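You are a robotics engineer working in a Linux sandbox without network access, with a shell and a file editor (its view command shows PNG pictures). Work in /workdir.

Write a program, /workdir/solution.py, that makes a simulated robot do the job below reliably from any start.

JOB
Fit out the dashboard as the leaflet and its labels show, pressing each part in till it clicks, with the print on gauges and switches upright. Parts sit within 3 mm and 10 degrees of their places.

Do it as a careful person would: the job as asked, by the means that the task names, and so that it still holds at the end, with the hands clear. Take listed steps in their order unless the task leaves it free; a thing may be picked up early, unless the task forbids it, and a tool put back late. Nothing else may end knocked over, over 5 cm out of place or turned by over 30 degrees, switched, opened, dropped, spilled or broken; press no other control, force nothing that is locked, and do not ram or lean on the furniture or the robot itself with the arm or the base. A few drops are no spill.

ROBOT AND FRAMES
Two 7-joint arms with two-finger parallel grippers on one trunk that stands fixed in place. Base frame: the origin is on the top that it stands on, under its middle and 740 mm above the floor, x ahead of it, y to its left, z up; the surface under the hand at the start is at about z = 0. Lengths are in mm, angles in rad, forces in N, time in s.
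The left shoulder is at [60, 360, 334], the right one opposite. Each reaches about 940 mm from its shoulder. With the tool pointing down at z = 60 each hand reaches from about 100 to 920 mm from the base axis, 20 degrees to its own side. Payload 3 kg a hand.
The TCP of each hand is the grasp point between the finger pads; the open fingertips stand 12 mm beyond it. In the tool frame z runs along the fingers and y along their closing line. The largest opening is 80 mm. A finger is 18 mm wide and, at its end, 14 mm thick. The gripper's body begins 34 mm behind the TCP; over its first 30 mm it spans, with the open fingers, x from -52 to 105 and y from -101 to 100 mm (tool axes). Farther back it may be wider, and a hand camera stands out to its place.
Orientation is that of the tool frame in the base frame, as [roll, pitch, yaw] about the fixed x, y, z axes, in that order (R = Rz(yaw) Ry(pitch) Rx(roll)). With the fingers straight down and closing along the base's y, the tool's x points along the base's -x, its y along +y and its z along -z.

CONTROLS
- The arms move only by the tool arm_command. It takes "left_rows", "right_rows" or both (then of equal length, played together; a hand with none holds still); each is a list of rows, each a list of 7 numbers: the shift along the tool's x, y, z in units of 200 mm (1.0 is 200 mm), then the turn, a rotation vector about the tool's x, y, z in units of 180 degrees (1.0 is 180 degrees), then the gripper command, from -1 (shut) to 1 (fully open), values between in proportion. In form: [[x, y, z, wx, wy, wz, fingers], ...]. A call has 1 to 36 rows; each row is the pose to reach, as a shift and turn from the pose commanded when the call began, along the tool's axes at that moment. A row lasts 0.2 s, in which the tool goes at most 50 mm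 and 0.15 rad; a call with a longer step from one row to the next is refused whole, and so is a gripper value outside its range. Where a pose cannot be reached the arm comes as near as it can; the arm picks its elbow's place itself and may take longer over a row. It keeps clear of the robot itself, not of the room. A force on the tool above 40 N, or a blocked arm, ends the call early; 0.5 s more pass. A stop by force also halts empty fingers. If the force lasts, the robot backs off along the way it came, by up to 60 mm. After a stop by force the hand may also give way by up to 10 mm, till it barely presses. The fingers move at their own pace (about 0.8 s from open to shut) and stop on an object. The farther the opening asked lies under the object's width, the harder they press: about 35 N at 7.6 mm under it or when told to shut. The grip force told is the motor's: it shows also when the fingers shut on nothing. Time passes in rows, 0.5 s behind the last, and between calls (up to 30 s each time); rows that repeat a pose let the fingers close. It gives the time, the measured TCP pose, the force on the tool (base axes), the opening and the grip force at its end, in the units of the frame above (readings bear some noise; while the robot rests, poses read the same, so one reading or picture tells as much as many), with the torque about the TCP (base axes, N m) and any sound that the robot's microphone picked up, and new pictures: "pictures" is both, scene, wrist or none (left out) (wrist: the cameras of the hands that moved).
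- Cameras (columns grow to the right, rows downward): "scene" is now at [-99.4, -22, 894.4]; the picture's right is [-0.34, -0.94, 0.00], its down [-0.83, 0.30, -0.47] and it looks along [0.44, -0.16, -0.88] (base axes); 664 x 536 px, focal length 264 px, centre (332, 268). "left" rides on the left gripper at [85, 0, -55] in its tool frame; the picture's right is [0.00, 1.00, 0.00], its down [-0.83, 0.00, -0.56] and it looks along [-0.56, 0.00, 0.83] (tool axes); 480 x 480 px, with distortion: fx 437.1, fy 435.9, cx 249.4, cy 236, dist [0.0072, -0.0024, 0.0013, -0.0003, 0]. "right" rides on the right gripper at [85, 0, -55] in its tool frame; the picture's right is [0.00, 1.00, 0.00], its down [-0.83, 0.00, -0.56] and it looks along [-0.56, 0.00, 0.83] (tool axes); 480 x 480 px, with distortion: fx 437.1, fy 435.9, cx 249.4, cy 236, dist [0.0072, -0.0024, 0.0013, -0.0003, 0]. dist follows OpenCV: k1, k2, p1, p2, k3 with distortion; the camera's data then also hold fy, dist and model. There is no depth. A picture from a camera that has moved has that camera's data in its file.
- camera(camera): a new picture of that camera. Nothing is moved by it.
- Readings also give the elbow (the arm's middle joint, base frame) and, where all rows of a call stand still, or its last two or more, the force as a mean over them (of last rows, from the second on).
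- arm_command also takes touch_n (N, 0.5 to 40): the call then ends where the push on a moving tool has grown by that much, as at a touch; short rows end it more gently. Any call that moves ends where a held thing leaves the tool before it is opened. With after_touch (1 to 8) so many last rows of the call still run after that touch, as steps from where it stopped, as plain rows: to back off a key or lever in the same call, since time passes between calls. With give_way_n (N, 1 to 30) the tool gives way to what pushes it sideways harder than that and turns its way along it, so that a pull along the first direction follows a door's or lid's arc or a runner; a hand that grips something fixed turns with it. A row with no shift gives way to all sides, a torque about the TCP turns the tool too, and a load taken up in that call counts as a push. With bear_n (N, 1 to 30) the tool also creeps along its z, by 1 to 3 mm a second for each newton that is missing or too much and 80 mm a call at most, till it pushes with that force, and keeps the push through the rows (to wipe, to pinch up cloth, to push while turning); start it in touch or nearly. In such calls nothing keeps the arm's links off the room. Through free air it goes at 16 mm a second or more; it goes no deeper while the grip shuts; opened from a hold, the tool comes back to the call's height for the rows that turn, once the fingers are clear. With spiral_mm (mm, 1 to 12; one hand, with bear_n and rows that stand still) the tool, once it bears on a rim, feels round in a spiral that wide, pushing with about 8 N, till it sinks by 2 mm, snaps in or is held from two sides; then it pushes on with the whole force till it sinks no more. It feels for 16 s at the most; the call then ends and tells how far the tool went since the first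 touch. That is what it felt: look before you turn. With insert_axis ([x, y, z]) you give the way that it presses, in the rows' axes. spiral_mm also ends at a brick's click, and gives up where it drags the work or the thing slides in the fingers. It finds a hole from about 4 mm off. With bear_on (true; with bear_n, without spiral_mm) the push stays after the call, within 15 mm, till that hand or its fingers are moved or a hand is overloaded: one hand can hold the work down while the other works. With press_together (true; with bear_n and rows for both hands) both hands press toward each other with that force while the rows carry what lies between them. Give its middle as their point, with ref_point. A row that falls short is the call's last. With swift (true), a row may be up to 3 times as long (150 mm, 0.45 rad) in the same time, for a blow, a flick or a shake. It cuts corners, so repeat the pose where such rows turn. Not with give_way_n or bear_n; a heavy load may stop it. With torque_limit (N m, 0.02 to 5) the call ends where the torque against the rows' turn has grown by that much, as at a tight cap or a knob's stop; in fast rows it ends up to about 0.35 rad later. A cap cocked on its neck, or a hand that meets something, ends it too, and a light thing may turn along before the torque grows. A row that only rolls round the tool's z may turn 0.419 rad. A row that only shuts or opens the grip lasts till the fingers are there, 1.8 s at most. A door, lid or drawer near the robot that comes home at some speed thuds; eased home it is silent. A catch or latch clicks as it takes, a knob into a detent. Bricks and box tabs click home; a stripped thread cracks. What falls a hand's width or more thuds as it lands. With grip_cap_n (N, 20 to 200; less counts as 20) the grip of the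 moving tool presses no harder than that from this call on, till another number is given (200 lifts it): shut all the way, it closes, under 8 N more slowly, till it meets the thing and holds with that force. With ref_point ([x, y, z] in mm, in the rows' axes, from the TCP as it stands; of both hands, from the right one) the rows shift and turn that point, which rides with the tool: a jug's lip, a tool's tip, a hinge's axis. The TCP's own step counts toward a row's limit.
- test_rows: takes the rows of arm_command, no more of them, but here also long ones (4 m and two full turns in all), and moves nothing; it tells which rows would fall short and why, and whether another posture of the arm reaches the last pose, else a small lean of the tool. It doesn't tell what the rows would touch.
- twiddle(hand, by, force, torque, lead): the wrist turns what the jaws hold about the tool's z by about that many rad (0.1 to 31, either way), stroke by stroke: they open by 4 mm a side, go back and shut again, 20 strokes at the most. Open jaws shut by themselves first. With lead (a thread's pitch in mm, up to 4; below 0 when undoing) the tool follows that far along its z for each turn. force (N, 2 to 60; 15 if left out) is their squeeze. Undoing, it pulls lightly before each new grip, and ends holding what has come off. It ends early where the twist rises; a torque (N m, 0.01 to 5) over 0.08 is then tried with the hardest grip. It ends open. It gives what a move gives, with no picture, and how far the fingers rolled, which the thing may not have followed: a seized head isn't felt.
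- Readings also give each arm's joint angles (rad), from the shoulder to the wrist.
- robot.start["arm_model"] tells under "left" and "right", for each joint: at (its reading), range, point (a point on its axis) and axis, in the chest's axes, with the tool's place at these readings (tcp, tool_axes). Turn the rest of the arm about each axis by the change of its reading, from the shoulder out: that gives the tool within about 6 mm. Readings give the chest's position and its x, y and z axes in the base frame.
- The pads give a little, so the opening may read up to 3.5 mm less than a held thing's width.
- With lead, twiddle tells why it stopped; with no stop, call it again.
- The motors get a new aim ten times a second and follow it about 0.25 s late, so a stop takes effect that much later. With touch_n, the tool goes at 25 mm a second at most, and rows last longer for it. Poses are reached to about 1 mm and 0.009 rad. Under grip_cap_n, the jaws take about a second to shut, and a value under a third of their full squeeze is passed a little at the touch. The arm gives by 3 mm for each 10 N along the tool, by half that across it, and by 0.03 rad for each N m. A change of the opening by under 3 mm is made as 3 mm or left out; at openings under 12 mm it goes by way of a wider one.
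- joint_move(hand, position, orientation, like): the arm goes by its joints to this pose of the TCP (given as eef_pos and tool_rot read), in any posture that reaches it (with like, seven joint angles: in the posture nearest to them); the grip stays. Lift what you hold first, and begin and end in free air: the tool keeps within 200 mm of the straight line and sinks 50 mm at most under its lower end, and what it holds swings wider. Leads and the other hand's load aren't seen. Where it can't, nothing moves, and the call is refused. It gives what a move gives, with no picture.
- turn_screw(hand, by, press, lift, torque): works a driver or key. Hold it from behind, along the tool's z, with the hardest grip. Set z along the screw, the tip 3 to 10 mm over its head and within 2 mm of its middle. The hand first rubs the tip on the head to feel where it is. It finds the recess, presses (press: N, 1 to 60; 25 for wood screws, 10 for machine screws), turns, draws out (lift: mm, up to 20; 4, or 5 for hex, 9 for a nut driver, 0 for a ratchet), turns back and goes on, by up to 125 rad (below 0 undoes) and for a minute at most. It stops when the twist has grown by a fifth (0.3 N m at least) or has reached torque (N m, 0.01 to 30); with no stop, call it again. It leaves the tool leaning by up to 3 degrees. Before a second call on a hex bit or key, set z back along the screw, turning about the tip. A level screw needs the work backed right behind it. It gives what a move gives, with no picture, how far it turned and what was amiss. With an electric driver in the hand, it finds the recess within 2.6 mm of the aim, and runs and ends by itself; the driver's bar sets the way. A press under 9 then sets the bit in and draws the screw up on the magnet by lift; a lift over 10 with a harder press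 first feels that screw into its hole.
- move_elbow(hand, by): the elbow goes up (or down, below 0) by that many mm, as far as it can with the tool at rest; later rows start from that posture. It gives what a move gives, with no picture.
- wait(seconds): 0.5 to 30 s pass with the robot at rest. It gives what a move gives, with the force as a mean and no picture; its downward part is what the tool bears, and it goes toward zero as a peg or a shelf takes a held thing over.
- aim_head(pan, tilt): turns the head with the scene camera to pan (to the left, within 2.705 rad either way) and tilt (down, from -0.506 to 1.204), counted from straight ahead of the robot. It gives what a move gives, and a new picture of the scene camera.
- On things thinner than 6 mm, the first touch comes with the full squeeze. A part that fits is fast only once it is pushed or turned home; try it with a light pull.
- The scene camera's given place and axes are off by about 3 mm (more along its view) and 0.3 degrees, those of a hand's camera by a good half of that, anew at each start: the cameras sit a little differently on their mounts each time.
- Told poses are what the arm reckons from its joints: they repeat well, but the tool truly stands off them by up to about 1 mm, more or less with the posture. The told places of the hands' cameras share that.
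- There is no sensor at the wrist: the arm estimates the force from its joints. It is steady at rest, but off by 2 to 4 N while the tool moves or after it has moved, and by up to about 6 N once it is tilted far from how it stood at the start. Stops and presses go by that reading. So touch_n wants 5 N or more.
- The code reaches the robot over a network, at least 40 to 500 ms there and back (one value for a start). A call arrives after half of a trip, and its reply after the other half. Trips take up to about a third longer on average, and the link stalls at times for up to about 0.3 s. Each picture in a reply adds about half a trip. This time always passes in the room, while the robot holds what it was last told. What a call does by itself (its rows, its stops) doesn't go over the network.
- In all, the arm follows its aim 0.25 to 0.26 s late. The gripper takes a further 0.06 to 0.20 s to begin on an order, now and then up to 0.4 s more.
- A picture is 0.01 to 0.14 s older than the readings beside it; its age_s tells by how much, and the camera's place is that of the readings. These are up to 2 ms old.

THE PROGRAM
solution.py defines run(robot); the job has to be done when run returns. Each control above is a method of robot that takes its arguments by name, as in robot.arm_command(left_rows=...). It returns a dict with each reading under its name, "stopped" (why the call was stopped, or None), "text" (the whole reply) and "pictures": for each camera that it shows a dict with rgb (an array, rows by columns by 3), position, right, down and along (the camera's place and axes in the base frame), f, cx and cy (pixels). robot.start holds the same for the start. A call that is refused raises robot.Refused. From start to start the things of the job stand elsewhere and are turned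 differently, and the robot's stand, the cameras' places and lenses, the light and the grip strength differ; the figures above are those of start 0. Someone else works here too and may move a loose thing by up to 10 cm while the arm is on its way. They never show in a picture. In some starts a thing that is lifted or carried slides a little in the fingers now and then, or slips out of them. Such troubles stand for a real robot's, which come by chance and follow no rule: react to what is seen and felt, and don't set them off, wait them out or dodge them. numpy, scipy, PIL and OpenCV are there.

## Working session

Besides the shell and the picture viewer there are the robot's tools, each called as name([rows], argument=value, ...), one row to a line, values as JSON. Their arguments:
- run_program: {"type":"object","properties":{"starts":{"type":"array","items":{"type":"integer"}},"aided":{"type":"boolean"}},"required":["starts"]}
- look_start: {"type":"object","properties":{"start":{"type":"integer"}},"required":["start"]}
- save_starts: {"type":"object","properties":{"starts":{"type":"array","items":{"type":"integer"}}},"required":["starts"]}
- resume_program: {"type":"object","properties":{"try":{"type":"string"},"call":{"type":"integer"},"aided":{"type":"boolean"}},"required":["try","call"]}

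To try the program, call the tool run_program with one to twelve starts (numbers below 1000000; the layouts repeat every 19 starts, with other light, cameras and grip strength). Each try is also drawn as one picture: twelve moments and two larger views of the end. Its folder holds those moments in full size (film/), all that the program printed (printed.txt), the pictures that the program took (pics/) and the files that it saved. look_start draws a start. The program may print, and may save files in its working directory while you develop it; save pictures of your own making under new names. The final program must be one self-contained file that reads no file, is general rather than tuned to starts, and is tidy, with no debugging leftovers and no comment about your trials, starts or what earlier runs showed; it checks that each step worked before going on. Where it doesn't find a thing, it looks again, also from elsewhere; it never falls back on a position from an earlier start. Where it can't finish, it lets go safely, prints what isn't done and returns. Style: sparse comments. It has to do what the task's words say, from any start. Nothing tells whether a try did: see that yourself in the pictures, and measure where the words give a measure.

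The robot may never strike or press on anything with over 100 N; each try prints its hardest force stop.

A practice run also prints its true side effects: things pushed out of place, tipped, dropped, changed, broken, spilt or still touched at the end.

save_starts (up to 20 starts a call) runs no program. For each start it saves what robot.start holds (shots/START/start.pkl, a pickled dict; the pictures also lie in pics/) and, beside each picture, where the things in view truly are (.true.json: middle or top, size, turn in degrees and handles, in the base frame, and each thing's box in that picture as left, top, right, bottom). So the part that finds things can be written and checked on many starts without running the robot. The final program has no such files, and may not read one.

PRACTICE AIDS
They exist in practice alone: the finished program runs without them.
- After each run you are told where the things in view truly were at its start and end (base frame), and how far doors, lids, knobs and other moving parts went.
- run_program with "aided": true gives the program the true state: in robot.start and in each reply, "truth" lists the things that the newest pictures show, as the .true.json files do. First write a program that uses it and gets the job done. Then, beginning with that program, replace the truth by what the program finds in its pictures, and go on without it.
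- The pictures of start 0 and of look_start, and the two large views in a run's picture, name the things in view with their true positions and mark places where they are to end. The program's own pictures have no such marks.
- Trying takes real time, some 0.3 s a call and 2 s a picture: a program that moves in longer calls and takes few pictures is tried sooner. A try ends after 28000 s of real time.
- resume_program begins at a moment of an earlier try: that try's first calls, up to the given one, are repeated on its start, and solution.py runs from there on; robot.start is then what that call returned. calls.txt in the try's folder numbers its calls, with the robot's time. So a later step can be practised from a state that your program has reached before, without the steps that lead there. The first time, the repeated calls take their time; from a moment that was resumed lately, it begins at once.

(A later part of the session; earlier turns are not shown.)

```bash
cd /workdir; cat src/p1_kin.py src/p2_body.py
```

```text
"""Fits out the dashboard: gauges, switches, fuses, fuse cover, outlet, stop button and cap.

Lengths are in mm, angles in rad. A pose is a 4 x 4 matrix in the base frame. The frame of a part
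has its origin in the middle of its foot, z up and y toward the top of its print.
"""
import copy
import itertools
from dataclasses import dataclass

import cv2
import numpy as np
from scipy.optimize import linear_sum_assignment
from scipy.spatial import ConvexHull
from scipy.spatial.transform import Rotation

HANDS = ("left", "right")
OTHER = {"left": "right", "right": "left"}
UP = np.array([0.0, 0.0, 1.0])
inv = np.linalg.inv
norm = np.linalg.norm


class Trouble(Exception):
    """A step did not work."""


class Slip(Exception):
    """The held part has left the hand."""


# ---------------------------------------------------------------- poses

def pose(position=(0, 0, 0), turn=(0, 0, 0)):
    T = np.eye(4)
    T[:3, :3] = Rotation.from_rotvec(turn).as_matrix()
    T[:3, 3] = position
    return T


def flat(x, y, z=0.0, yaw=0.0):
    return pose((x, y, z), (0, 0, yaw))


def raised(T, height):
    return flat(0, 0, height) @ T


def carry(T, points):
    return np.asarray(points, float) @ T[:3, :3].T + T[:3, 3]


def yaw_of(T):
    return np.arctan2(T[1, 0], T[0, 0])


def turn_of(T):
    return Rotation.from_matrix(T[:3, :3]).as_rotvec()


def upright(T):
    return T[2, 2] > 0.8


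def wrap(angle):
    return (angle + np.pi) % (2 * np.pi) - np.pi


def tool_down(position, heading, lean=0.0):
    """Tool pose whose camera looks toward heading; a lean above 0 steepens its view."""
    return flat(*position, heading) @ pose(turn=(0, np.pi + lean, 0))


# ---------------------------------------------------------------- arm model

def spin(axis, angles):
    K = np.cross(np.eye(3), axis)
    angles = np.asarray(angles)[..., None, None]
    return np.eye(3) + np.sin(angles) * K + (1 - np.cos(angles)) * (K @ K)


def angle_about(axis, a, b):
    return np.arctan2(np.cross(a, b) @ axis, np.sum(a * b, -1) - (a @ axis) * (b @ axis))


def two_turns(first, second, a, b, sign):
    """Angles about two square axes with spin(first) @ spin(second) @ a = b; nan where none."""
    s, t = b @ first, a @ second
    rest = np.sum(b * b, -1) - s * s - t * t
    out = sign * np.sqrt(np.where(rest >= 0, rest, np.nan))
    mid = s[:, None] * first + t[:, None] * second + out[:, None] * np.cross(first, second)
    return angle_about(first, mid, b), angle_about(second, a, mid)


def turned(R, v):
    return (R @ v[..., None])[..., 0]


PALM_BALLS = ([(0, y, -66, 33) for y in (-68, -34, 0, 34, 68)]
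              + [(85, 0, -62, 28), (55, 0, -85, 24), (-33, 0, -58, 23)])
WRIST_BALLS = [(0, 0, -125, 45), (0, 0, -170, 45), (0, 0, -215, 48), (0, 0, -258, 44)]
MAST_BALLS = np.array([(0, 0, 20, 52), (0, 0, 62, 38)]
                      + [(x, y, 95, 14) for x in range(-100, 61, 20) for y in (-14, 14)]
                      + [(18 - 0.19 * z, 0, z, 36) for z in range(140, 900, 45)], float)


def gaps(centres, radii, balls):
    """Least distance from each set of balls to other balls."""
    square = (np.sum(centres ** 2, -1)[..., None] + np.sum(balls[..., None, :, :3] ** 2, -1)
              - 2 * centres @ balls[..., :3].swapaxes(-1, -2))
    return (np.sqrt(abs(square)) - radii[:, None] - balls[..., None, :, 3]).min((-1, -2))


class Arm:
    """Kinematics of one arm, and its shape as balls."""

    def __init__(self, model, chest):
        self.at = np.array(model["at"])
        self.low, self.high = np.array(model["range"]).T
        self.axis = np.array(model["axis"])
        self.axis /= norm(self.axis, axis=1, keepdims=True)
        self.point = np.array(model["point"]) + chest
        self.tool = pose(np.array(model["tcp"]) + chest,
                         Rotation.from_matrix(np.array(model["tool_axes"]).T).as_rotvec())
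        a, p = self.axis, self.point
        self.shoulder, elbow, wrist = p[1], p[3], p[4]
        back = a[4] * np.sign(a[4] @ (elbow - wrist))
        side = np.sign(a[0][2])
        balls = [(0, (*p[0][:2], z), r) for z, r in ((20, 80), (80, 72), (140, 60), (200, 60))]
        balls += [(0, p[0] * (1, 1, 0) + (-80, 0, 50), 75)]
        balls += [(1, p[1] + s * a[1], 62) for s in (-65, 0, 65)]
        balls += [(1, p[1] - 70 * UP - 35 * side * a[1], 60)]
        balls += [(2, p[1] + s * (p[2] - p[1]), 62) for s in (0.3, 0.5, 0.7, 0.9)]
        balls += [(3, elbow + s * a[3], 60) for s in (-55, 0, 55)]
        balls += [(4, wrist + s * back, 60) for s in (340, 280, 225)]
        balls += [(5, wrist + s * back + 78 * side * a[5], r) for s, r in ((190, 38), (140, 34), (90, 34))]
        balls += [(5, wrist + 75 * side * a[5], 52), (6, wrist, 52)]
        balls += [(7, carry(self.tool, b[:3]), b[3]) for b in PALM_BALLS + WRIST_BALLS]
        self.link, self.centre, self.radius = (np.array(c) for c in zip(*balls))

    def links(self, Q):
        R, t = [np.tile(np.eye(3), (len(Q), 1, 1))], [np.zeros((len(Q), 3))]
        for j in range(7):
            S = spin(self.axis[j], Q[:, j] - self.at[j])
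            t.append(t[-1] + turned(R[-1], self.point[j] - S @ self.point[j]))
            R.append(R[-1] @ S)
        return np.stack(R, 1), np.stack(t, 1)

    def shape(self, Q):
        """Ball centres and tool poses of these postures."""
        R, t = self.links(np.atleast_2d(Q))
        T = np.tile(np.eye(4), (len(R), 1, 1))
        T[:, :3, :3], T[:, :3, 3] = R[:, 7], t[:, 7]
        return turned(R[:, self.link], self.centre) + t[:, self.link], T @ self.tool

    def balls(self, q):
        return np.column_stack([self.shape(q)[0][0], self.radius])

    def own_room(self, centres):
        """Room to spare between the arm and itself or the camera mast."""
        link, radius = self.link, self.radius
        balls = np.concatenate([centres, np.tile(radius[:, None], (len(centres), 1, 1))], 2)
        palm = np.flatnonzero(link == 7)[:len(PALM_BALLS)]
        pairs = ((link >= 5, link <= 1, 32), (link == 7, link == 2, 28), (palm, np.isin(link, (4, 5)), 5))
        found = [gaps(centres[:, a], radius[a], balls[:, b]) - margin for a, b, margin in pairs]
        return np.min(found + [gaps(centres[:, link > 1], radius[link > 1], MAST_BALLS) - 3], 0)

    def postures(self, T):
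        """The postures that reach a tool pose, swept over the last joint."""
        a, p, shoulder = self.axis, self.point, self.shoulder
        last = np.tile(np.arange(self.low[6], self.high[6], 0.03) - self.at[6], 4)
        wrist_side, shoulder_side = np.repeat([[1, 1, -1, -1], [1, -1, 1, -1]], len(last) // 4, 1)
        G = T @ inv(self.tool)
        undo = spin(a[6], -last)
        R6 = G[:3, :3] @ undo
        reach = shoulder - carry(G, p[6] + undo @ (p[4] - p[6]))
        upper, fore = (v - (v @ a[3]) * a[3] for v in (shoulder - p[3], p[4] - p[3]))
        cos = (upper @ upper + fore @ fore - np.sum(reach ** 2, 1)) / (2 * norm(upper) * norm(fore))
        elbow = angle_about(a[3], fore, upper) - np.arccos(np.where(abs(cos) <= 1, cos, np.nan))
        seen = spin(a[3], -elbow) @ (shoulder - p[3]) + p[3] - p[4]
        fifth, sixth = two_turns(a[4], a[5], turned(R6.swapaxes(1, 2), reach), seen, wrist_side)
        R3 = R6 @ spin(a[5], -sixth) @ spin(a[4], -fifth) @ spin(a[3], -elbow)
        first, second = two_turns(a[0], a[1], np.tile(a[2], (len(last), 1)), R3 @ a[2], shoulder_side)
        rest = spin(a[1], -second) @ spin(a[0], -first) @ R3
        third = angle_about(a[2], a[3], rest @ a[3])
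        Q = np.column_stack([first, second, third, elbow, fifth, sixth, last]) + self.at
        Q = self.low + (Q - self.low) % (2 * np.pi)
        return Q[(Q <= self.high).all(1)]

    def slack(self, Q):
        return np.minimum(Q - self.low, self.high - Q).min(-1)


# ---------------------------------------------------------------- obstacles and motion

def box(T, size, centre=(0, 0, 0)):
    return inv(T @ pose(centre)), np.array(size) / 2


def box_gaps(centres, radii, boxes):
    """Least distance from each set of balls to the boxes."""
    least = np.full(centres.shape[:-2], np.inf)
    for back, half in boxes:
        d = abs(carry(back, centres)) - half
        d = norm(np.maximum(d, 0), axis=-1) + np.minimum(d.max(-1), 0)
        least = np.minimum(least, (d - radii).min(-1))
    return least


def finger_balls(opening):
    one = np.array([(x, 7, z, 7) for x in (-3, 3) for z in (5, -4)] + [(0, 12, -15, 10), (0, 17, -27, 11)], float)
    one[:, 1] += opening / 2
    return np.vstack([one, one * (1, -1, 1, 1)])


def tool_balls(opening):
    """The fingers and the underside of the hand, more finely than the arm's balls."""
    under = ([(x, y, -46, 12) for x in (-14, 14) for y in range(-90, 91, 20)]
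             + [(x, y, -50, 12) for x in (-40, 76, 94) for y in (-10, 10)])
    return np.vstack([finger_balls(opening), under])


class Body:
    """The robot: its readings, and moves that keep clear of the room."""

    def __init__(self, robot):
        self.robot = robot
        self.readings = dict(robot.start)
        chest = np.array(self.readings["chest position"])
        self.arm = {h: Arm(self.readings["arm_model"][h], chest) for h in HANDS}
        self.opening = {h: self.readings[h + "_opening"] for h in HANDS}
        self.load = {h: [] for h in HANDS}
        self.bumps = {h: [] for h in HANDS}
        self.resting, self.clicks, self.pops = {}, 0, 0
        self.walls, self.tall, self.low = [], [], []
        self.random = np.random.default_rng(0)

    def call(self, name, **arguments):
        reply = getattr(self.robot, name)(**arguments)
        before = {h: self.joints(h) for h in HANDS}  #dev
        self.readings.update(reply)
        self.calls = getattr(self, "calls", 0) + 1  #dev
        for h in HANDS:  #dev
            if name == "arm_command" and norm(self.joints(h) - before[h]) > 0.5: log(f"    drift {h} {(self.joints(h) - before[h]).round(2).tolist()}")  #dev
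            if "like" in arguments and h == arguments["hand"] and norm(self.joints(h) - arguments["like"]) > 0.5: log(f"    unlike {h} {(self.joints(h) - arguments['like']).round(2).tolist()}")  #dev
        for line in reply["text"].splitlines():  #dev
            if line.startswith("heard") and line != "heard: snap" or "left the tool" in line or "passed its limit" in line or "block" in line or "slid" in line: log("    ! " + name + " " + line[:200])  #dev
        heard = " ".join(line for line in reply["text"].splitlines() if line.startswith("heard"))
        self.clicks += "snap" in heard or "click" in heard
        self.pops += "pop" in heard
        stopped = reply.get("stopped") or ""
        for hand in HANDS:
            if self.load[hand] and ("left the tool" in stopped or self.width(hand) < 2):
                self.load[hand] = []
                raise Slip()
        return stopped

    def tool(self, hand):
        turn = Rotation.from_euler("xyz", self.readings[hand + "_tool_rot"]).as_rotvec()
        return pose(self.readings[hand + "_eef_pos"], turn)

    def joints(self, hand):
        return np.array(self.readings[hand + "_joint angles"])

    def width(self, hand):
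        return self.readings[hand + "_opening"]

    def balls(self, hand):
        return self.arm[hand].balls(self.joints(hand))

    def rows(self, hand, target, step):
        change = inv(self.tool(hand)) @ target
        shift, turn = change[:3, 3], turn_of(change)
        count = min(int(max(norm(shift) / step, norm(turn) / 0.1)) + 1, 33)
        fingers = float(np.clip(self.opening[hand] / 40 - 1, -1, 1))
        return [[*(shift * k / count / 200).tolist(), *(turn * k / count / np.pi).tolist(), fingers]
                for k in range(1, count + 1)]

    def slide(self, hand, target, step=25.0, **options):
        """A short straight move; gives why it stopped, if it did."""
        for _ in range(2):
            stopped = self.call("arm_command", **{hand + "_rows": self.rows(hand, target, step)}, **options)
            if stopped or options or norm((self.tool(hand) - target)[:3, 3]) < 3:
                break
        return stopped

    def stay(self, hand, count=1, **options):
        rows = self.rows(hand, self.tool(hand), 1.0) * count
        return self.call("arm_command", **{hand + "_rows": rows}, **options)

    def grip(self, hand, opening):
        self.opening[hand] = opening
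        self.stay(hand, 2)

    def push(self, hand, force, **options):
        """Bears straight down; tells whether something clicked."""
        clicks = self.clicks
        self.stay(hand, 3, bear_n=force, insert_axis=(-self.tool(hand)[2, :3]).tolist(), **options)
        return self.clicks > clicks

    def room(self, hand, Q, other, moving=False):
        """Room to spare at these postures; a moving arm keeps well above the low things too."""
        arm = self.arm[hand]
        centres, T = arm.shape(Q)
        free, radius = centres[:, arm.link > 1], arm.radius[arm.link > 1]
        found = [arm.own_room(centres), gaps(free, radius, other) - 33,
                 box_gaps(free, radius, self.walls) - 50, box_gaps(free, radius, self.tall) - 10 - 12 * moving,
                 (free[..., 2] - radius).min(1) - 8]
        if moving:
            tips = np.vstack([finger_balls(self.opening[hand])[[0, 6]] + (0, 0, 0, 8), *self.load[hand]])
            ends = tips[:, :3] @ T[:, :3, :3].swapaxes(1, 2) + T[:, None, :3, 3]
            found += [box_gaps(np.hstack([free, ends]), np.append(radius, tips[:, 3]), self.tall + self.low) - 15,
                      gaps(ends, tips[:, 3], np.vstack([other, self.fixed_balls(hand)])) - 22,
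                      gaps(ends, tips[:, 3], MAST_BALLS) - 5, -300 * T[:, 2, 2] - 60, 620 - T[:, 2, 3]]
            found += [200 * (norm(Q - bump, axis=1) - 0.3) for bump in self.bumps[hand]]
        return np.min(found, 0)

    def fixed_balls(self, hand):
        """What stays in place of an arm however it turns."""
        arm = self.arm[hand]
        return np.vstack([self.balls(hand)[arm.link == 0], (*arm.shoulder, 62)])

    def reach(self, hand, poses):
        """Cost and postures of the best way to run through nearby tool poses; None if there is none."""
        arm, other = self.arm[hand], self.fixed_balls(OTHER[hand])
        ways, cost = None, 0
        for T in reversed(poses):
            Q = arm.postures(T)
            Q = Q[(arm.slack(Q) > 0.08) & (Q[:, 3] > 0.62)]
            if ways is not None and len(Q):
                step = norm(ways[0][:, None] - Q, axis=2)
                Q, cost = Q[step.argmin(1)], cost + np.where(step.min(1) < 0.9, 0, np.inf)
            if not len(Q):
                return None
            spare = self.room(hand, Q, other)
            strain = (0.5 * Q[:, 2] ** 2 + 0.5 * Q[:, 4] ** 2 + 2 * np.exp(-arm.slack(Q) / 0.15)
                      + 2 * np.exp((0.62 - Q[:, 3]) / 0.2) + 2 * np.exp(-abs(spare) / 12))
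            cost = cost + np.where(spare > 0, strain / len(poses), np.inf)
            keep = np.isfinite(cost)
            if not keep.any():
                return None
            ways, cost = [W[keep] for W in [Q] + (ways or [])], cost[keep]
        best = cost.argmin()
        return cost[best], np.array([W[best] for W in ways])

    def route(self, hand, goal):
        """Postures from here to the goal with free straight runs of the joints between them."""
        arm, start, other = self.arm[hand], self.joints(hand), self.balls(OTHER[hand])
        if self.room(hand, goal, other)[0] < -5:
            raise Trouble(f"no room for the {hand} arm")
        tight = np.minimum(self.room(hand, np.array([start, goal]), other, True) - 4, 0)

        def free(a, b):
            Q = np.linspace(a, b, int(norm(b - a) / 0.04) + 2)
            away = np.array([norm(Q - start, axis=1), norm(Q - goal, axis=1)])
            allowed = (tight[:, None] * np.clip(1.5 - away / 0.5, 0, 1)).min(0)
            return (self.room(hand, Q, other, True) >= allowed).all()

        if free(start, goal):
            return [goal]
        trees = [[[start]], [[goal]]]
        for attempt in range(1500):
            mine, theirs = trees[attempt % 2], trees[1 - attempt % 2]
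            aim = start + self.random.random() * (goal - start) + self.random.normal(0, 0.25 + attempt / 600, 7)
            aim = np.clip(aim, arm.low + 0.08, arm.high - 0.08)
            near = min(mine, key=lambda way: norm(way[-1] - aim))
            aim = near[-1] + (aim - near[-1]) * min(1, 0.8 / norm(aim - near[-1]))
            if not free(near[-1], aim):
                continue
            mine.append(near + [aim])
            facing = min(theirs, key=lambda way: norm(way[-1] - aim))
            if free(aim, facing[-1]):
                way = (mine[-1] + facing[::-1])[::-1 if attempt % 2 else 1]
                short = [0]
                while short[-1] < len(way) - 1:
                    here = short[-1]
                    short.append(next(k for k in range(len(way) - 1, here, -1)
                                      if k == here + 1 or free(way[here], way[k])))
                return [way[k] for k in short[1:]]
        raise Trouble(f"no free way for the {hand} arm")

    def swing(self, hand, goal, first):
        """Runs the joints to a posture, in pieces over which the tool goes nearly straight; tells if they got there."""
        arm, start = self.arm[hand], self.joints(hand)
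        poses = arm.shape(np.linspace(start, goal, 11))[1]
        path = poses[:, :3, 3]
        bow = norm(path - np.linspace(path[0], path[-1], 11), axis=1).max()
        if bow > 90 or path[:, 2].min() < min(path[0, 2], path[-1, 2]) - 25:
            return self.swing(hand, (start + goal) / 2, first) and self.swing(hand, goal, first)
        turn = Rotation.from_matrix(poses[-1, :3, :3]).as_euler("xyz")
        try:
            stopped = self.call("joint_move", hand=hand, position=path[-1].tolist(),
                                orientation=turn.tolist(), like=goal.tolist())
        except self.robot.Refused:
            log(f"    refused {hand} {start.round(2).tolist()} {goal.round(2).tolist()}")  #dev
            other = self.joints(OTHER[hand])
            if first:
                self.make_way(OTHER[hand], np.vstack([arm.balls(start), arm.balls(goal)]), 200)
            if norm(self.joints(OTHER[hand]) - other) < 0.05:
                any(self.slide(hand, T, 30) for T in poses[2:7:2])
            return False
        if stopped:
            ahead = goal - self.joints(hand)
            self.bumps[hand].append(self.joints(hand) + 0.3 * ahead / max(norm(ahead), 0.3))
            raise Trouble(f"the {hand} arm met something")
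        return norm(self.joints(hand) - goal) < 0.8

    def travel(self, hand, goal, first=True):
        """Takes an arm to a posture; the other gives way if this one comes first."""
        target = self.arm[hand].shape(goal)[1][0]
        for attempt in range(6):
            off = inv(self.tool(hand)) @ target
            if norm(off[:3, 3]) < 4 and norm(turn_of(off)) < 0.03 and norm(self.joints(hand) - goal) < 1 + attempt / 2:
                return
            all(self.swing(hand, q, first) for q in self.route(hand, goal))
        raise Trouble(f"the {hand} arm does not get there")

    def rests(self, hand):
        """Postures in free air ahead of the shoulders, with the tool about down."""
        arm = self.arm[hand]
        Q = self.random.uniform((-2, -0.9, -1, 1.0, -0.6, -0.4, -2), (2, 0.7, 1, 2.9, 0.6, 0.4, 2), (6000, 7))
        Q[:, 5] += np.pi - Q[:, 1] - Q[:, 3]
        x, _, z = arm.shape(Q)[1][:, :3, 3].T
        Q = Q[(arm.slack(Q) > 0.15) & (x > 100) & (z > 200)]
        return Q[self.room(hand, Q, self.fixed_balls(OTHER[hand]), True) > 8][:500]

    def make_way(self, hand, balls, margin=70.0):
        """Folds an arm away from the given balls, unless it is as well where it is."""
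        arm, here = self.arm[hand], self.joints(hand)
        if hand not in self.resting:
            self.resting[hand] = self.rests(hand)
        Q = self.resting[hand]
        Q = np.vstack([here, Q[self.room(hand, Q, self.balls(OTHER[hand]), True) > 5]])
        centres = arm.shape(Q)[0]
        gap = np.array([gaps(centres[:, arm.link == k], arm.radius[arm.link == k], balls) for k in range(1, 8)])
        cost = norm(np.maximum(margin - gap, 0), axis=0) + 10 * np.maximum(40 - gap.min(0), 0) + 6 * norm(Q - here, axis=1)
        for k in cost.argsort()[:3]:
            try:
                return self.travel(hand, Q[k], False)
            except Trouble:
                continue

    def approach(self, hand, postures):
        """Clears the other arm from these postures and from the way there, and goes to the first of them."""
        arm, other = self.arm[hand], OTHER[hand]
        passing = np.linspace(self.joints(hand), postures[0], 5)[1:-1]
        there, between = (np.vstack([arm.balls(q)[arm.link > 1] for q in Q]) for Q in (postures, passing))
        balls = np.vstack([there, between * (1, 1, 1, 0.3)])
        if gaps(balls[:, :3], balls[:, 3], self.balls(other)[arm.link > 0]) < 55:
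            self.make_way(other, balls)
        if gaps(there[:, :3], there[:, 3], self.balls(other)[arm.link > 0]) < 40:
            self.make_way(hand, self.balls(other)[arm.link > 1], 200)
            self.make_way(other, there)
        self.travel(hand, postures[0])
```

```bash
cd /workdir; cat src/p3_shapes.py src/p4_picture.py
```

```text
# ---------------------------------------------------------------- shapes

COLOURS = dict(bench=(110, 128, 110), black=(36, 36, 35), hollow=(18, 18, 18), dark=(56, 56, 56),
               slate=(90, 96, 100), grey=(132, 134, 135), steel=(150, 151, 143), glass=(106, 122, 114),
               white=(230, 230, 220), paper=(190, 188, 175), red=(190, 52, 46), orange=(225, 120, 45),
               yellow=(210, 180, 45), green=(50, 135, 70), blue=(55, 95, 175), purple=(115, 60, 140),
               tan=(190, 155, 100), wood=(145, 110, 70))


def tone(rgb):
    """Lightness and two tints, all 0 for the bench."""
    level = np.log((np.asarray(rgb, np.float32) + 20) / np.add(COLOURS["bench"], 20, dtype=np.float32))
    return level @ np.array([[1 / 6, 1, 0], [1 / 6, -1, -1], [1 / 6, 0, 1]], np.float32)


def circle(radius, x=0.0, y=0.0):
    angles = np.arange(32) * np.pi / 16
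    return np.column_stack([x + radius * np.cos(angles), y + radius * np.sin(angles)])


def oblong(width, length, x=0.0, y=0.0, yaw=0.0):
    corners = np.array([(-1, -1, 0), (1, -1, 0), (1, 1, 0), (-1, 1, 0)]) * (width / 2, length / 2, 0)
    return carry(flat(x, y, 0, yaw), corners)[:, :2]


class Solid:
    """A convex prism, or a hole of that form; its top may have another outline and a slope."""

    def __init__(self, outline, low, high, colour, top=None, slope=0.0, hole=False):
        top = outline if top is None else top
        self.foot = np.column_stack([outline, np.full(len(outline), low)])
        self.head = np.column_stack([top, high + slope * top[:, 1]])
        along = np.roll(self.foot, -1, 0) - self.foot
        self.normal = np.vstack([np.cross(along, self.head - self.foot), -UP, (0, -slope, 1)])
        self.normal /= norm(self.normal, axis=1, keepdims=True)
        self.offset = np.sum(self.normal * np.vstack([self.foot, self.foot[0], self.head[0]]), 1)
        self.colours = [colour] * len(outline) + ["hollow" if hole else colour, colour]
        self.corners = np.vstack([self.foot, self.head])
        self.middle = self.corners.mean(0)
        self.radius = norm(self.corners - self.middle, axis=1).max()
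        self.hole = hole

    def placed(self, T):
        new = copy.copy(self)
        new.foot, new.head, new.corners, new.middle = (carry(T, p) for p in (self.foot, self.head, self.corners, self.middle))
        new.normal = self.normal @ T[:3, :3].T
        new.offset = self.offset + new.normal @ T[:3, 3]
        return new

    def edges(self, spacing):
        """Points on the edges, each with its direction and its two faces."""
        n = len(self.foot)
        for k in range(n):
            after = (k + 1) % n
            for a, b, faces in ((self.foot[k], self.foot[after], (k, n)),
                                (self.head[k], self.head[after], (k, n if self.hole else n + 1)),
                                (self.foot[after], self.head[after], (k, after))):
                count = round(norm(b - a) / spacing + 0.25)
                for share in (np.arange(count) + 0.5) / max(count, 1):
                    yield a + share * (b - a), (b - a) / norm(b - a), faces

    def gap(self, points):
        outside = points @ self.normal.T - self.offset
        side, end = outside[:, :-2].max(1), outside[:, -2:].max(1)
        return np.where((side > 0) & (end > 0), np.hypot(side, end), np.maximum(side, end))

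    def meet(self, origin, rays):
        """Depth and face at which rays of unit length meet it."""
        slant = rays @ self.normal.T
        depth = (self.offset - self.normal @ origin) / np.where(slant == 0, 1e-9, slant)
        enter, leave = np.where(slant < 0, depth, -np.inf), np.where(slant < 0, np.inf, depth)
        near, face = enter.max(1), enter.argmax(1)
        met = (near < leave.min(1)) & (near > 0)
        if self.hole:
            met, face = met & (face == len(self.normal) - 1), leave.argmin(1)
        return np.where(met, near, np.inf), face


class Shape:
    """Coloured solids in one frame."""

    def __init__(self, solids, spacing=2.5):
        self.solids = solids
        self.first = np.cumsum([0] + [len(s.normal) for s in solids])
        self.tones = tone([COLOURS[c] for s in solids for c in s.colours])
        self.normals = np.vstack([-s.normal if s.hole else s.normal for s in solids])
        self.corners = np.vstack([s.corners for s in solids if not s.hole])
        low, high = self.corners.min(0), self.corners.max(0)
        self.middle, self.size = (low + high) / 2, high - low
        self.radius = norm(self.corners - self.middle, axis=1).max()
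        out = norm(self.corners[:, :2], axis=1)
        self.waist = self.corners[out > out.max() - 0.1].mean(0)
        edges = [(point, way, np.add(faces, first)) for s, first in zip(solids, self.first)
                 for point, way, faces in s.edges(spacing)]
        self.points, self.ways, self.sides = (np.array(c) for c in zip(*edges))

    def grounded(self, T):
        return raised(T, -carry(T, self.corners)[:, 2].min())

    def lying(self, down):
        """Its pose on a level surface, with about this direction of its own pointing down."""
        planes = ConvexHull(self.corners).equations
        planes = planes[planes[:, :3] @ down > 0.9 * norm(down)]
        normal = planes[(planes @ (*self.middle, 1)).argmax(), :3]
        return self.grounded(pose(turn=Rotation.align_vectors([-UP], [normal])[0].as_rotvec()))


def joined(things, spacing=2.5):
    return Shape([solid.placed(T) for shape, T in things for solid in shape.solids], spacing)


def render(things, origin, rays):
    """What rays meet among (shape, pose) pairs: the thing's number or -1, the face and the tone."""
    depth, tones = np.full(len(rays), np.inf), np.zeros((len(rays), 3), np.float32)
    which, face = np.full(len(rays), -1), np.zeros(len(rays), int)
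    for number, (shape, T) in enumerate(things):
        start, ways = carry(inv(T), origin), rays @ T[:3, :3]
        shaded = shape.tones + np.outer(0.25 * (shape.normals @ T[2, :3] - 1), (1, 0, 0))
        for solid, first in zip(shape.solids, shape.first):
            to = solid.middle - start
            near = np.flatnonzero(to @ to - (ways @ to) ** 2 < solid.radius ** 2)
            if len(near):
                far, met = solid.meet(start, ways[near])
                front = far < depth[near]
                near, met = near[front], met[front] + first
                depth[near], which[near], face[near], tones[near] = far[front], number, met, shaded[met]
    return which, face, tones


def clearance(balls, things):
    """Least distance from the balls to the (shape, pose) pairs."""
    least = np.inf
    for shape, T in things:
        centres = carry(inv(T), balls[:, :3])
        if (norm(centres - shape.middle, axis=1) - balls[:, 3]).min() < shape.radius + 30:
            least = min(least, *((s.gap(centres) - balls[:, 3]).min() for s in shape.solids if not s.hole))
    return least


def finger_outlines(opening):
    """Corners of convex pieces that cover the fingers, in the tool frame."""
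    tip = [(x, y, z) for x in (-9.5, 9.5) for y, z in ((0, -13), (0, 12.5), (16, 12.5), (20, -13))]
    root = [(x, y, z) for x in (-12, 12) for y, z in ((4, -10), (20, -10), (4, -40), (70, -40))]
    return [(np.array(piece) + (0, opening / 2, 0)) * (1, side, 1) for piece in (tip, root) for side in (-1, 1)]


def gauge(colour):
    return Shape([Solid(circle(25.7), 0, 31, "steel"), Solid(circle(29), 31, 37.5, "glass"),
                  Solid(circle(29), 37.5, 39.8, "steel", circle(27)), Solid(circle(25.2), 39.8, 40, colour)])


def switch(colour):
    return Shape([Solid(oblong(19.4, 35.4), 0, 22.5, "black"), Solid(oblong(24.4, 47), 22.5, 25.3, "black"),
                  Solid(oblong(22.3, 42.3), 25.3, 34.4, colour, slope=0.1),
                  Solid(oblong(12.5, 5.5, 0, 12.1), 34.4, 34.5, "black", slope=0.1)])


def fuse(colour):
    return Shape([Solid(oblong(5.2, 0.8, x), 0, 6.3, "steel") for x in (-4.65, 4.65)]
                 + [Solid(oblong(17.3, 3.6), 6.3, 16.8, colour), Solid(oblong(19, 5), 16.8, 18.7, colour)], 1.2)


def label(colour, width, length):
    return Shape([Solid(oblong(width, length), 0.4, 0.5, colour)])


SWITCH_COLOURS = dict(NAV="green", ANCHOR="white", BILGE="blue", HORN="red", DECK="yellow", PUMP="orange")
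FUSE_COLOURS = {"5 A": "tan", "3 A": "purple", "10 A": "red", "15 A": "blue", "20 A": "yellow", "30 A": "green"}
COLUMNS = -120 + 39.0 * np.arange(6)
PANEL_TOP = 46.0
PANEL = Shape(
    [Solid(oblong(300, 216), -5, 0, "slate"), Solid(oblong(300, 216), -PANEL_TOP, -5, "wood"),
     Solid(oblong(224, 18, -22.5, -78), 0, 9, "dark")]
    + [Solid(circle(r, u, v), -5, 0.01, "slate", hole=True)
       for u, v, r in ((-100, 66, 26.1), (-27, 66, 26.1), (46, 66, 26.1), (115, 68, 14.15), (121, -8, 11.25))]
    + [Solid(oblong(21.6, 37.3, u, -8), -5, 0.01, "slate", hole=True) for u in COLUMNS]
    + [Solid(oblong(15.9, 3.4, u, -78), 2, 9.01, "black", hole=True) for u in COLUMNS], 4)
STAND = Shape([Solid(oblong(222, 44), 0, 3.2, "black"), Solid(oblong(222, 44), 3.2, 15.7, "wood")])
STAND_SLOTS = [flat(x, 0, 9.4) for x in range(-90, 91, 36)]
SLOTS = Shape([Solid(oblong(15.9, 3.4, slot[0, 3]), 15.7, 15.8, "hollow") for slot in STAND_SLOTS])
LEAFLET = Shape([Solid(oblong(420, 4), 0, 265, "white", oblong(420, 4, 0, 135))], 8)
COVER = Shape([Solid(oblong(231, 25), 0, 25.8, "glass")]
              + [Solid(oblong(30, 25, x), 25.8, 26, "red") for x in (-100.5, 100.5)])
OUTLET = Shape([Solid(circle(13.1), 0, 5.4, "glass"), Solid(circle(13.3), 5.4, 35.6, "black"),
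                Solid(circle(17.9), 35.6, 43.6, "black"), Solid(circle(10.4), 20, 43.61, "hollow", hole=True)])
STOP = Shape([Solid(circle(10.7), 0, 26, "black"), Solid(circle(15.4), 26, 33.9, "yellow"),
              Solid(circle(12), 33.9, 40.9, "red"), Solid(circle(12), 40.9, 44, "red", circle(8))])
CAP = Shape([Solid(circle(9), 0, 8, "grey"), Solid(circle(16), 8, 15.8, "grey"),
             Solid(circle(16), 15.8, 17.2, "grey", circle(15))])
PADS = Shape([Solid((np.array(piece) * (side, 1))[::side], 92, 92.01, "black") for side in (1, -1) for piece in (
    [(52.1, 34.0), (41.0, 35.1), (36.8, 29.1), (36.3, 27.4), (37.2, 25.8), (47.0, 25.6)],
    [(52.1, 34.0), (50.8, 42.2), (38.1, 40.4), (35.9, 38.5), (35.2, 36.1), (34.8, 32.9), (35.4, 30.2), (36.8, 29.1)],
    [(50.8, 42.2), (47.5, 48.5), (39.3, 48.5), (37.4, 42.6), (38.1, 40.0)])], 0.8)  # open, in their camera's frame
NEEDLE = carry(flat(0, -5.7, 40.4, 2.54), np.outer(np.arange(5, 21), (1, 0, 0)))


# ---------------------------------------------------------------- pictures

SHADOW = 0.22  # a step in lightness at an outline that shade alone can undo


def bench_colour(rgb):
    """The colour of the green bench in a picture, as a list that is empty where little of it shows."""
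    pixels = rgb[::3, ::3].reshape(-1, 3).astype(float)
    green = np.log(pixels + 1) @ (-0.5, 1, -0.5)
    bench = (green > 0.09) & (green < 0.28) & (pixels[:, 1] > 50)
    return [np.median(pixels[bench], 0)] if bench.mean() > 0.08 else []


class Picture:
    """A picture with its camera, and the fitting of shapes to it."""

    def __init__(self, data, bench):
        self.origin = np.array(data["position"], float)
        self.axes = Rotation.from_matrix([data["right"], data["down"], data["along"]]).as_matrix()
        self.focal = np.array([data["f"], data.get("fy", data["f"])])
        self.centre = np.array([data["cx"], data["cy"]])
        self.lens = np.array(data.get("dist", np.zeros(5)), float)
        self.tones = tone(cv2.GaussianBlur((data["rgb"] / bench * COLOURS["bench"]).astype(np.float32), (0, 0), 0.6))
        self.clear = np.ones(data["rgb"].shape[:2], np.uint8)
        self.clear[[0, 1, -2, -1]] = self.clear[:, [0, 1, -2, -1]] = 0

    def without(self, things):
        """What is left of the picture once these things are taken off it."""
        y, x = np.indices(self.clear.shape)
        seen = np.dstack([(np.dstack([x, y]) - self.centre) / self.focal, np.ones_like(x)])
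        drawn = render(things, self.origin, self.rays(self.origin + seen @ self.axes))[2]
        new = copy.copy(self)
        new.tones = self.tones - cv2.GaussianBlur(drawn.reshape(self.tones.shape), (0, 0), 0.9)
        return new

    def hide(self, corners):
        cv2.fillConvexPoly(self.clear, cv2.convexHull(self.project(corners).astype(np.int32)), 0)

    def hide_balls(self, balls):
        for ball in balls[(balls[:, :3] - self.origin) @ self.axes[2] > 1.5 * balls[:, 3]]:
            across = np.linalg.svd(self.rays(ball[:3]))[2][1:]
            self.hide(ball[:3] + circle(ball[3]) @ across)

    def misplacement(self):
        """How far a hand's camera sits from its told place, by the open pads; a list that is empty where unsure."""
        camera = pose(self.origin, Rotation.from_matrix(self.axes.T).as_rotvec())
        T, found = self.fit(PADS, camera, np.array([2, 2, 2.5, 0, 0, 0.003]), frame=camera)
        return [-(inv(camera) @ T)[:3, 3]] if found > 0.6 else []

    def project(self, points):
        seen = (points - self.origin) @ self.axes.T
        x, y = (np.clip(seen[..., k] / np.maximum(seen[..., 2], 1), -2, 2) for k in (0, 1))
        k1, k2, p1, p2, k3 = self.lens
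        square = x * x + y * y
        gain = 1 + square * (k1 + square * (k2 + square * k3)) + 2 * (p1 * y + p2 * x)
        return np.stack([x * gain + p2 * square, y * gain + p1 * square], -1) * self.focal + self.centre

    def rays(self, points):
        rays = points.reshape(-1, 3) - self.origin
        return rays / norm(rays, axis=1, keepdims=True)

    def sample(self, pixels):
        return cv2.remap(self.tones, pixels.astype(np.float32), None, cv2.INTER_LINEAR, borderMode=cv2.BORDER_REPLICATE)

    def shows(self, points):
        x, y = np.moveaxis(np.clip(np.rint(self.project(points)), 0, np.array(self.clear.shape[::-1]) - 1).astype(int), -1, 0)
        return self.clear[y, x] > 0

    def colours(self, patches, names):
        """Shares out the named colours among patches of points, each to the one it suits best."""
        seen = np.array([np.median(self.sample(self.project(patch)[None])[0], 0) for patch in patches])
        pure = tone([COLOURS[name] for name in names])
        faded = [pure + glare * (tone(COLOURS["white"]) - pure) * (0, 1, 1) for glare in (0, 0.15, 0.3, 0.45)]
        cost = norm((seen[:, None, None] - faded) * (0.7, 1, 1), axis=3).min(1)
        return {names[k]: patch for patch, k in zip(*linear_sum_assignment(cost ** 2))}

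    def needle(self, T):
        """The pose of a gauge, turned so that its red needle lies as in the picture; None if that is hidden."""
        yaws = np.radians(np.arange(360))
        points = carry(T, NEEDLE @ spin(UP, yaws).swapaxes(1, 2))
        red = self.sample(self.project(points))[..., 1]
        red = np.clip((red - np.median(red, 0)) * self.shows(points), 0, 0.6).mean(1)
        peak = np.maximum(red - 0.6 * red.max(), 0)
        return T @ flat(0, 0, 0, np.angle(peak @ np.exp(1j * yaws))) if red.max() > 0.08 else None

    def level(self, centre, cells, step):
        """A level grid round a point, and the picture's tones on it with the shade on the bench evened out."""
        ticks = step * np.arange(-cells, cells + 1)
        grid = np.stack(np.meshgrid(ticks, ticks, [0]), -1)[:, :, 0] + centre
        tones, shown = self.sample(self.project(grid)), self.shows(grid)
        bare = (shown & (norm(tones[..., 1:], axis=2) < 0.07) & (abs(tones[..., 0]) < 0.3)).astype(np.float32)
        shade, weight = (cv2.GaussianBlur(a, (0, 0), 15 / step) for a in (tones[..., 0] * bare, bare))
        tones[..., 0] -= shade / (weight + 0.02)
        return grid, tones * shown[..., None], shown.astype(np.float32)

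    def likeness(self, shape, T, others):
        """How well a shape explains what the other things leave unexplained round it; 1 at best."""
        grid, tones, shown = self.level(carry(T, shape.middle), 45, shape.radius / 30)
        (which, _, drawn), (_, _, behind) = (render(things, self.origin, self.rays(grid))
                                             for things in ([(shape, T), *others], others))
        near = (shown * cv2.dilate((which == 0).reshape(shown.shape).astype(np.uint8), np.ones((9, 9)))).ravel() > 0
        a, b = (tones.reshape(-1, 3) - behind)[near], (drawn - behind)[near]
        return 2 * np.sum(a * b) / (np.sum(a * a) + np.sum(b * b) + 0.2)

    def match(self, shape, rest, centre, radius, yaws, ground):
        """Likeness (1 at best), yaw and place of the shape, lying as rest, for each cell within radius of centre."""
        corners = carry(rest, shape.corners)
        middle, top = carry(rest, shape.middle), corners[:, 2].max()
        centre = np.array([*centre[:2], top])
        step = max(np.sort(shape.size)[1] / 36, shape.radius / 60, norm(centre - self.origin) / self.focal[0] / 1.5, radius / 160)
        margin, wide = int(max(5, np.sort(shape.size)[1] / 8) / step) + 1, int(radius / step)
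        slant = norm((centre - self.origin)[:2]) / (self.origin[2] - top)
        half = int((norm((corners - middle)[:, :2], axis=1).max() + min(slant, 1.5) * np.ptp(corners[:, 2])) / step) + margin
        grid, tones, shown = self.level(centre, half + wide, step)
        energy = np.sum(tones ** 2, -1)
        rays = self.rays(grid[wide:wide + 2 * half + 1, wide:wide + 2 * half + 1])
        brush = cv2.getStructuringElement(cv2.MORPH_ELLIPSE, (2 * margin + 1,) * 2)
        likeness = []
        for yaw in yaws:
            which, _, sprite = render([(shape, flat(*centre[:2], 0, yaw) @ flat(*-middle[:2]) @ rest)], self.origin, rays)
            mask = cv2.dilate((which >= 0).reshape(2 * half + 1, -1).astype(np.float32), brush)
            sprite[which >= 0] -= tone(COLOURS[ground])
            sprite = cv2.GaussianBlur(sprite.reshape(*mask.shape, 3), (0, 0), 0.9)
            common, there, own = (cv2.matchTemplate(a, b, cv2.TM_CCORR) for a, b in (
                (tones, sprite), (energy, mask), (0.2 + 0.8 * shown, np.sum(sprite ** 2, -1))))
            likeness.append(2 * common / (there + own + 1e-3))
        return np.max(likeness, 0), yaws[np.argmax(likeness, 0)], grid[half:-half, half:-half, :2]

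    def search(self, shape, rest, centre, radius, yaws, allowed=None, count=3, ground="bench"):
        """The likeliest poses of a shape that lies as rest near centre, as (likeness, pose), best first."""
        likeness, _, places = self.match(shape, rest, centre, radius, yaws, ground)
        if allowed:
            likeness[~allowed(places)] = -1
        middle, found = carry(rest, shape.middle), []
        for _ in range(count):
            cell = np.unravel_index(likeness.argmax(), likeness.shape)
            if likeness[cell] < 0.25:
                break
            doubt = 8 + 0.05 * norm(places[cell] - centre[:2])
            near, yaw, place = self.match(shape, rest, places[cell], doubt, yaws, ground)
            best = np.unravel_index(near.argmax(), near.shape)
            found.append((near[best], flat(*place[best], 0, yaw[best]) @ flat(*-middle[:2]) @ rest))
            likeness[norm(places - places[cell], axis=2) < max(12, shape.radius / 3)] = -1
        return sorted(found, key=lambda pair: -pair[0])

    def edges(self, shape, T, others):
        """The shape's visible edge points, their pixels, the direction across and the change of tone there."""
        points = carry(T, shape.points)
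        keep = np.flatnonzero(self.shows(points))
        points, pixels = points[keep], self.project(points[keep])
        sight = self.rays(points)
        aside = np.cross(sight, shape.ways[keep] @ T[:3, :3].T)
        aside *= norm(points - self.origin, axis=1, keepdims=True) / (norm(aside, axis=1, keepdims=True) + 1e-9)
        across = self.project(points + 1e-3 * aside) - pixels
        across /= norm(across, axis=1, keepdims=True) + 1e-9
        things = [(shape, T), *others]
        own, inner, tones = False, True, []
        for side in (-1, 1):
            which, face, _ = render(things, self.origin, self.rays(points + side * 0.3 / self.focal[0] * aside))
            own = own | ((which == 0) & (face[:, None] == shape.sides[keep]).any(1))
            which, _, seen = render(things, self.origin, self.rays(points + side * 1.5 / self.focal[0] * aside))
            inner = inner & (which == 0)
            tones.append(seen)
        change = tones[1] - tones[0]
        change[:, 0] -= np.clip(change[:, 0], -SHADOW, SHADOW) * ~inner
        good = own & (norm(change, axis=1) > 0.12)
        return shape.points[keep][good], pixels[good], across[good], change[good]

    def fit(self, shape, T, spread, others=(), frame=None):
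        """Moves a shape till its edges lie on the picture's; gives the pose and the share of edges found.

        spread tells how unsure T is, as a shift and a turn in frame."""
        frame = flat(*carry(T, shape.middle)) if frame is None else frame

        def moved(d):
            return frame @ pose(*np.split(d * spread, 2)) @ inv(frame) @ T

        d, random, found = np.zeros(6), np.random.default_rng(0), 0.0
        for wide in (1.2, 0.4, 0.12, 0, 0):
            points, pixels, across, change = self.edges(shape, moved(d), others)
            if len(points) < 12:
                return T, 0.0
            slopes = np.column_stack([np.sum((self.project(carry(moved(d + e), points)) - pixels) * across, 1) / 0.01
                                      for e in 0.01 * np.eye(6)])
            sway = wide * np.median(norm(slopes, axis=1))
            reach = int(min(4 * sway, 90)) + 4
            steps = np.arange(-reach, reach + 1)
            contrast = norm(change, axis=1, keepdims=True)
            line = self.sample(pixels[:, None] + steps[:, None] * across[:, None])
            rise = np.sum(np.gradient(line, axis=1) * change[:, None], 2) / contrast ** 2
            weight = np.minimum(contrast[:, 0], 0.4) / np.minimum(contrast, 0.4).sum()
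            each = np.arange(len(points))
            if wide:
                merit = cv2.dilate(np.clip(5 * rise - 0.2, 0, 1), np.ones((1, 1 + 2 * int(sway / 6))))
                merit = cv2.GaussianBlur(merit, (0, 1), 0.6 + sway / 8)
                merit[:, [0, -1]] = 0
                trials = wide * random.normal(size=(3000, 6)) * random.uniform(0.2, 1.2, (3000, 1))
                hits = merit[each, np.clip(np.rint(trials @ slopes.T).astype(int) + reach, 0, 2 * reach)]
                d = d + trials[(hits @ weight - 0.004 * np.sum((d + trials) ** 2, 1)).argmax()]
                continue
            peak = (rise * np.exp(-steps ** 2 / 12))[:, 1:-1].argmax(1) + 1
            before, at, after = (rise[each, peak + k] for k in (-1, 0, 1))
            off = steps[peak] + np.clip((after - before) / np.maximum(4 * at - 2 * (before + after), 1e-6), -1, 1)
            weight, shift = weight * np.clip(10 * at - 0.3, 0, 1), np.zeros(6)
            for _ in range(6):
                trust = 40 * weight / (1 + (off - slopes @ shift) ** 2)
                shift = np.linalg.solve(slopes.T @ (trust[:, None] * slopes) + np.eye(6), slopes.T @ (trust * off) - d)
            d, found = d + shift, weight @ (abs(off - slopes @ shift) < 1.5)
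        return moved(d), found
```

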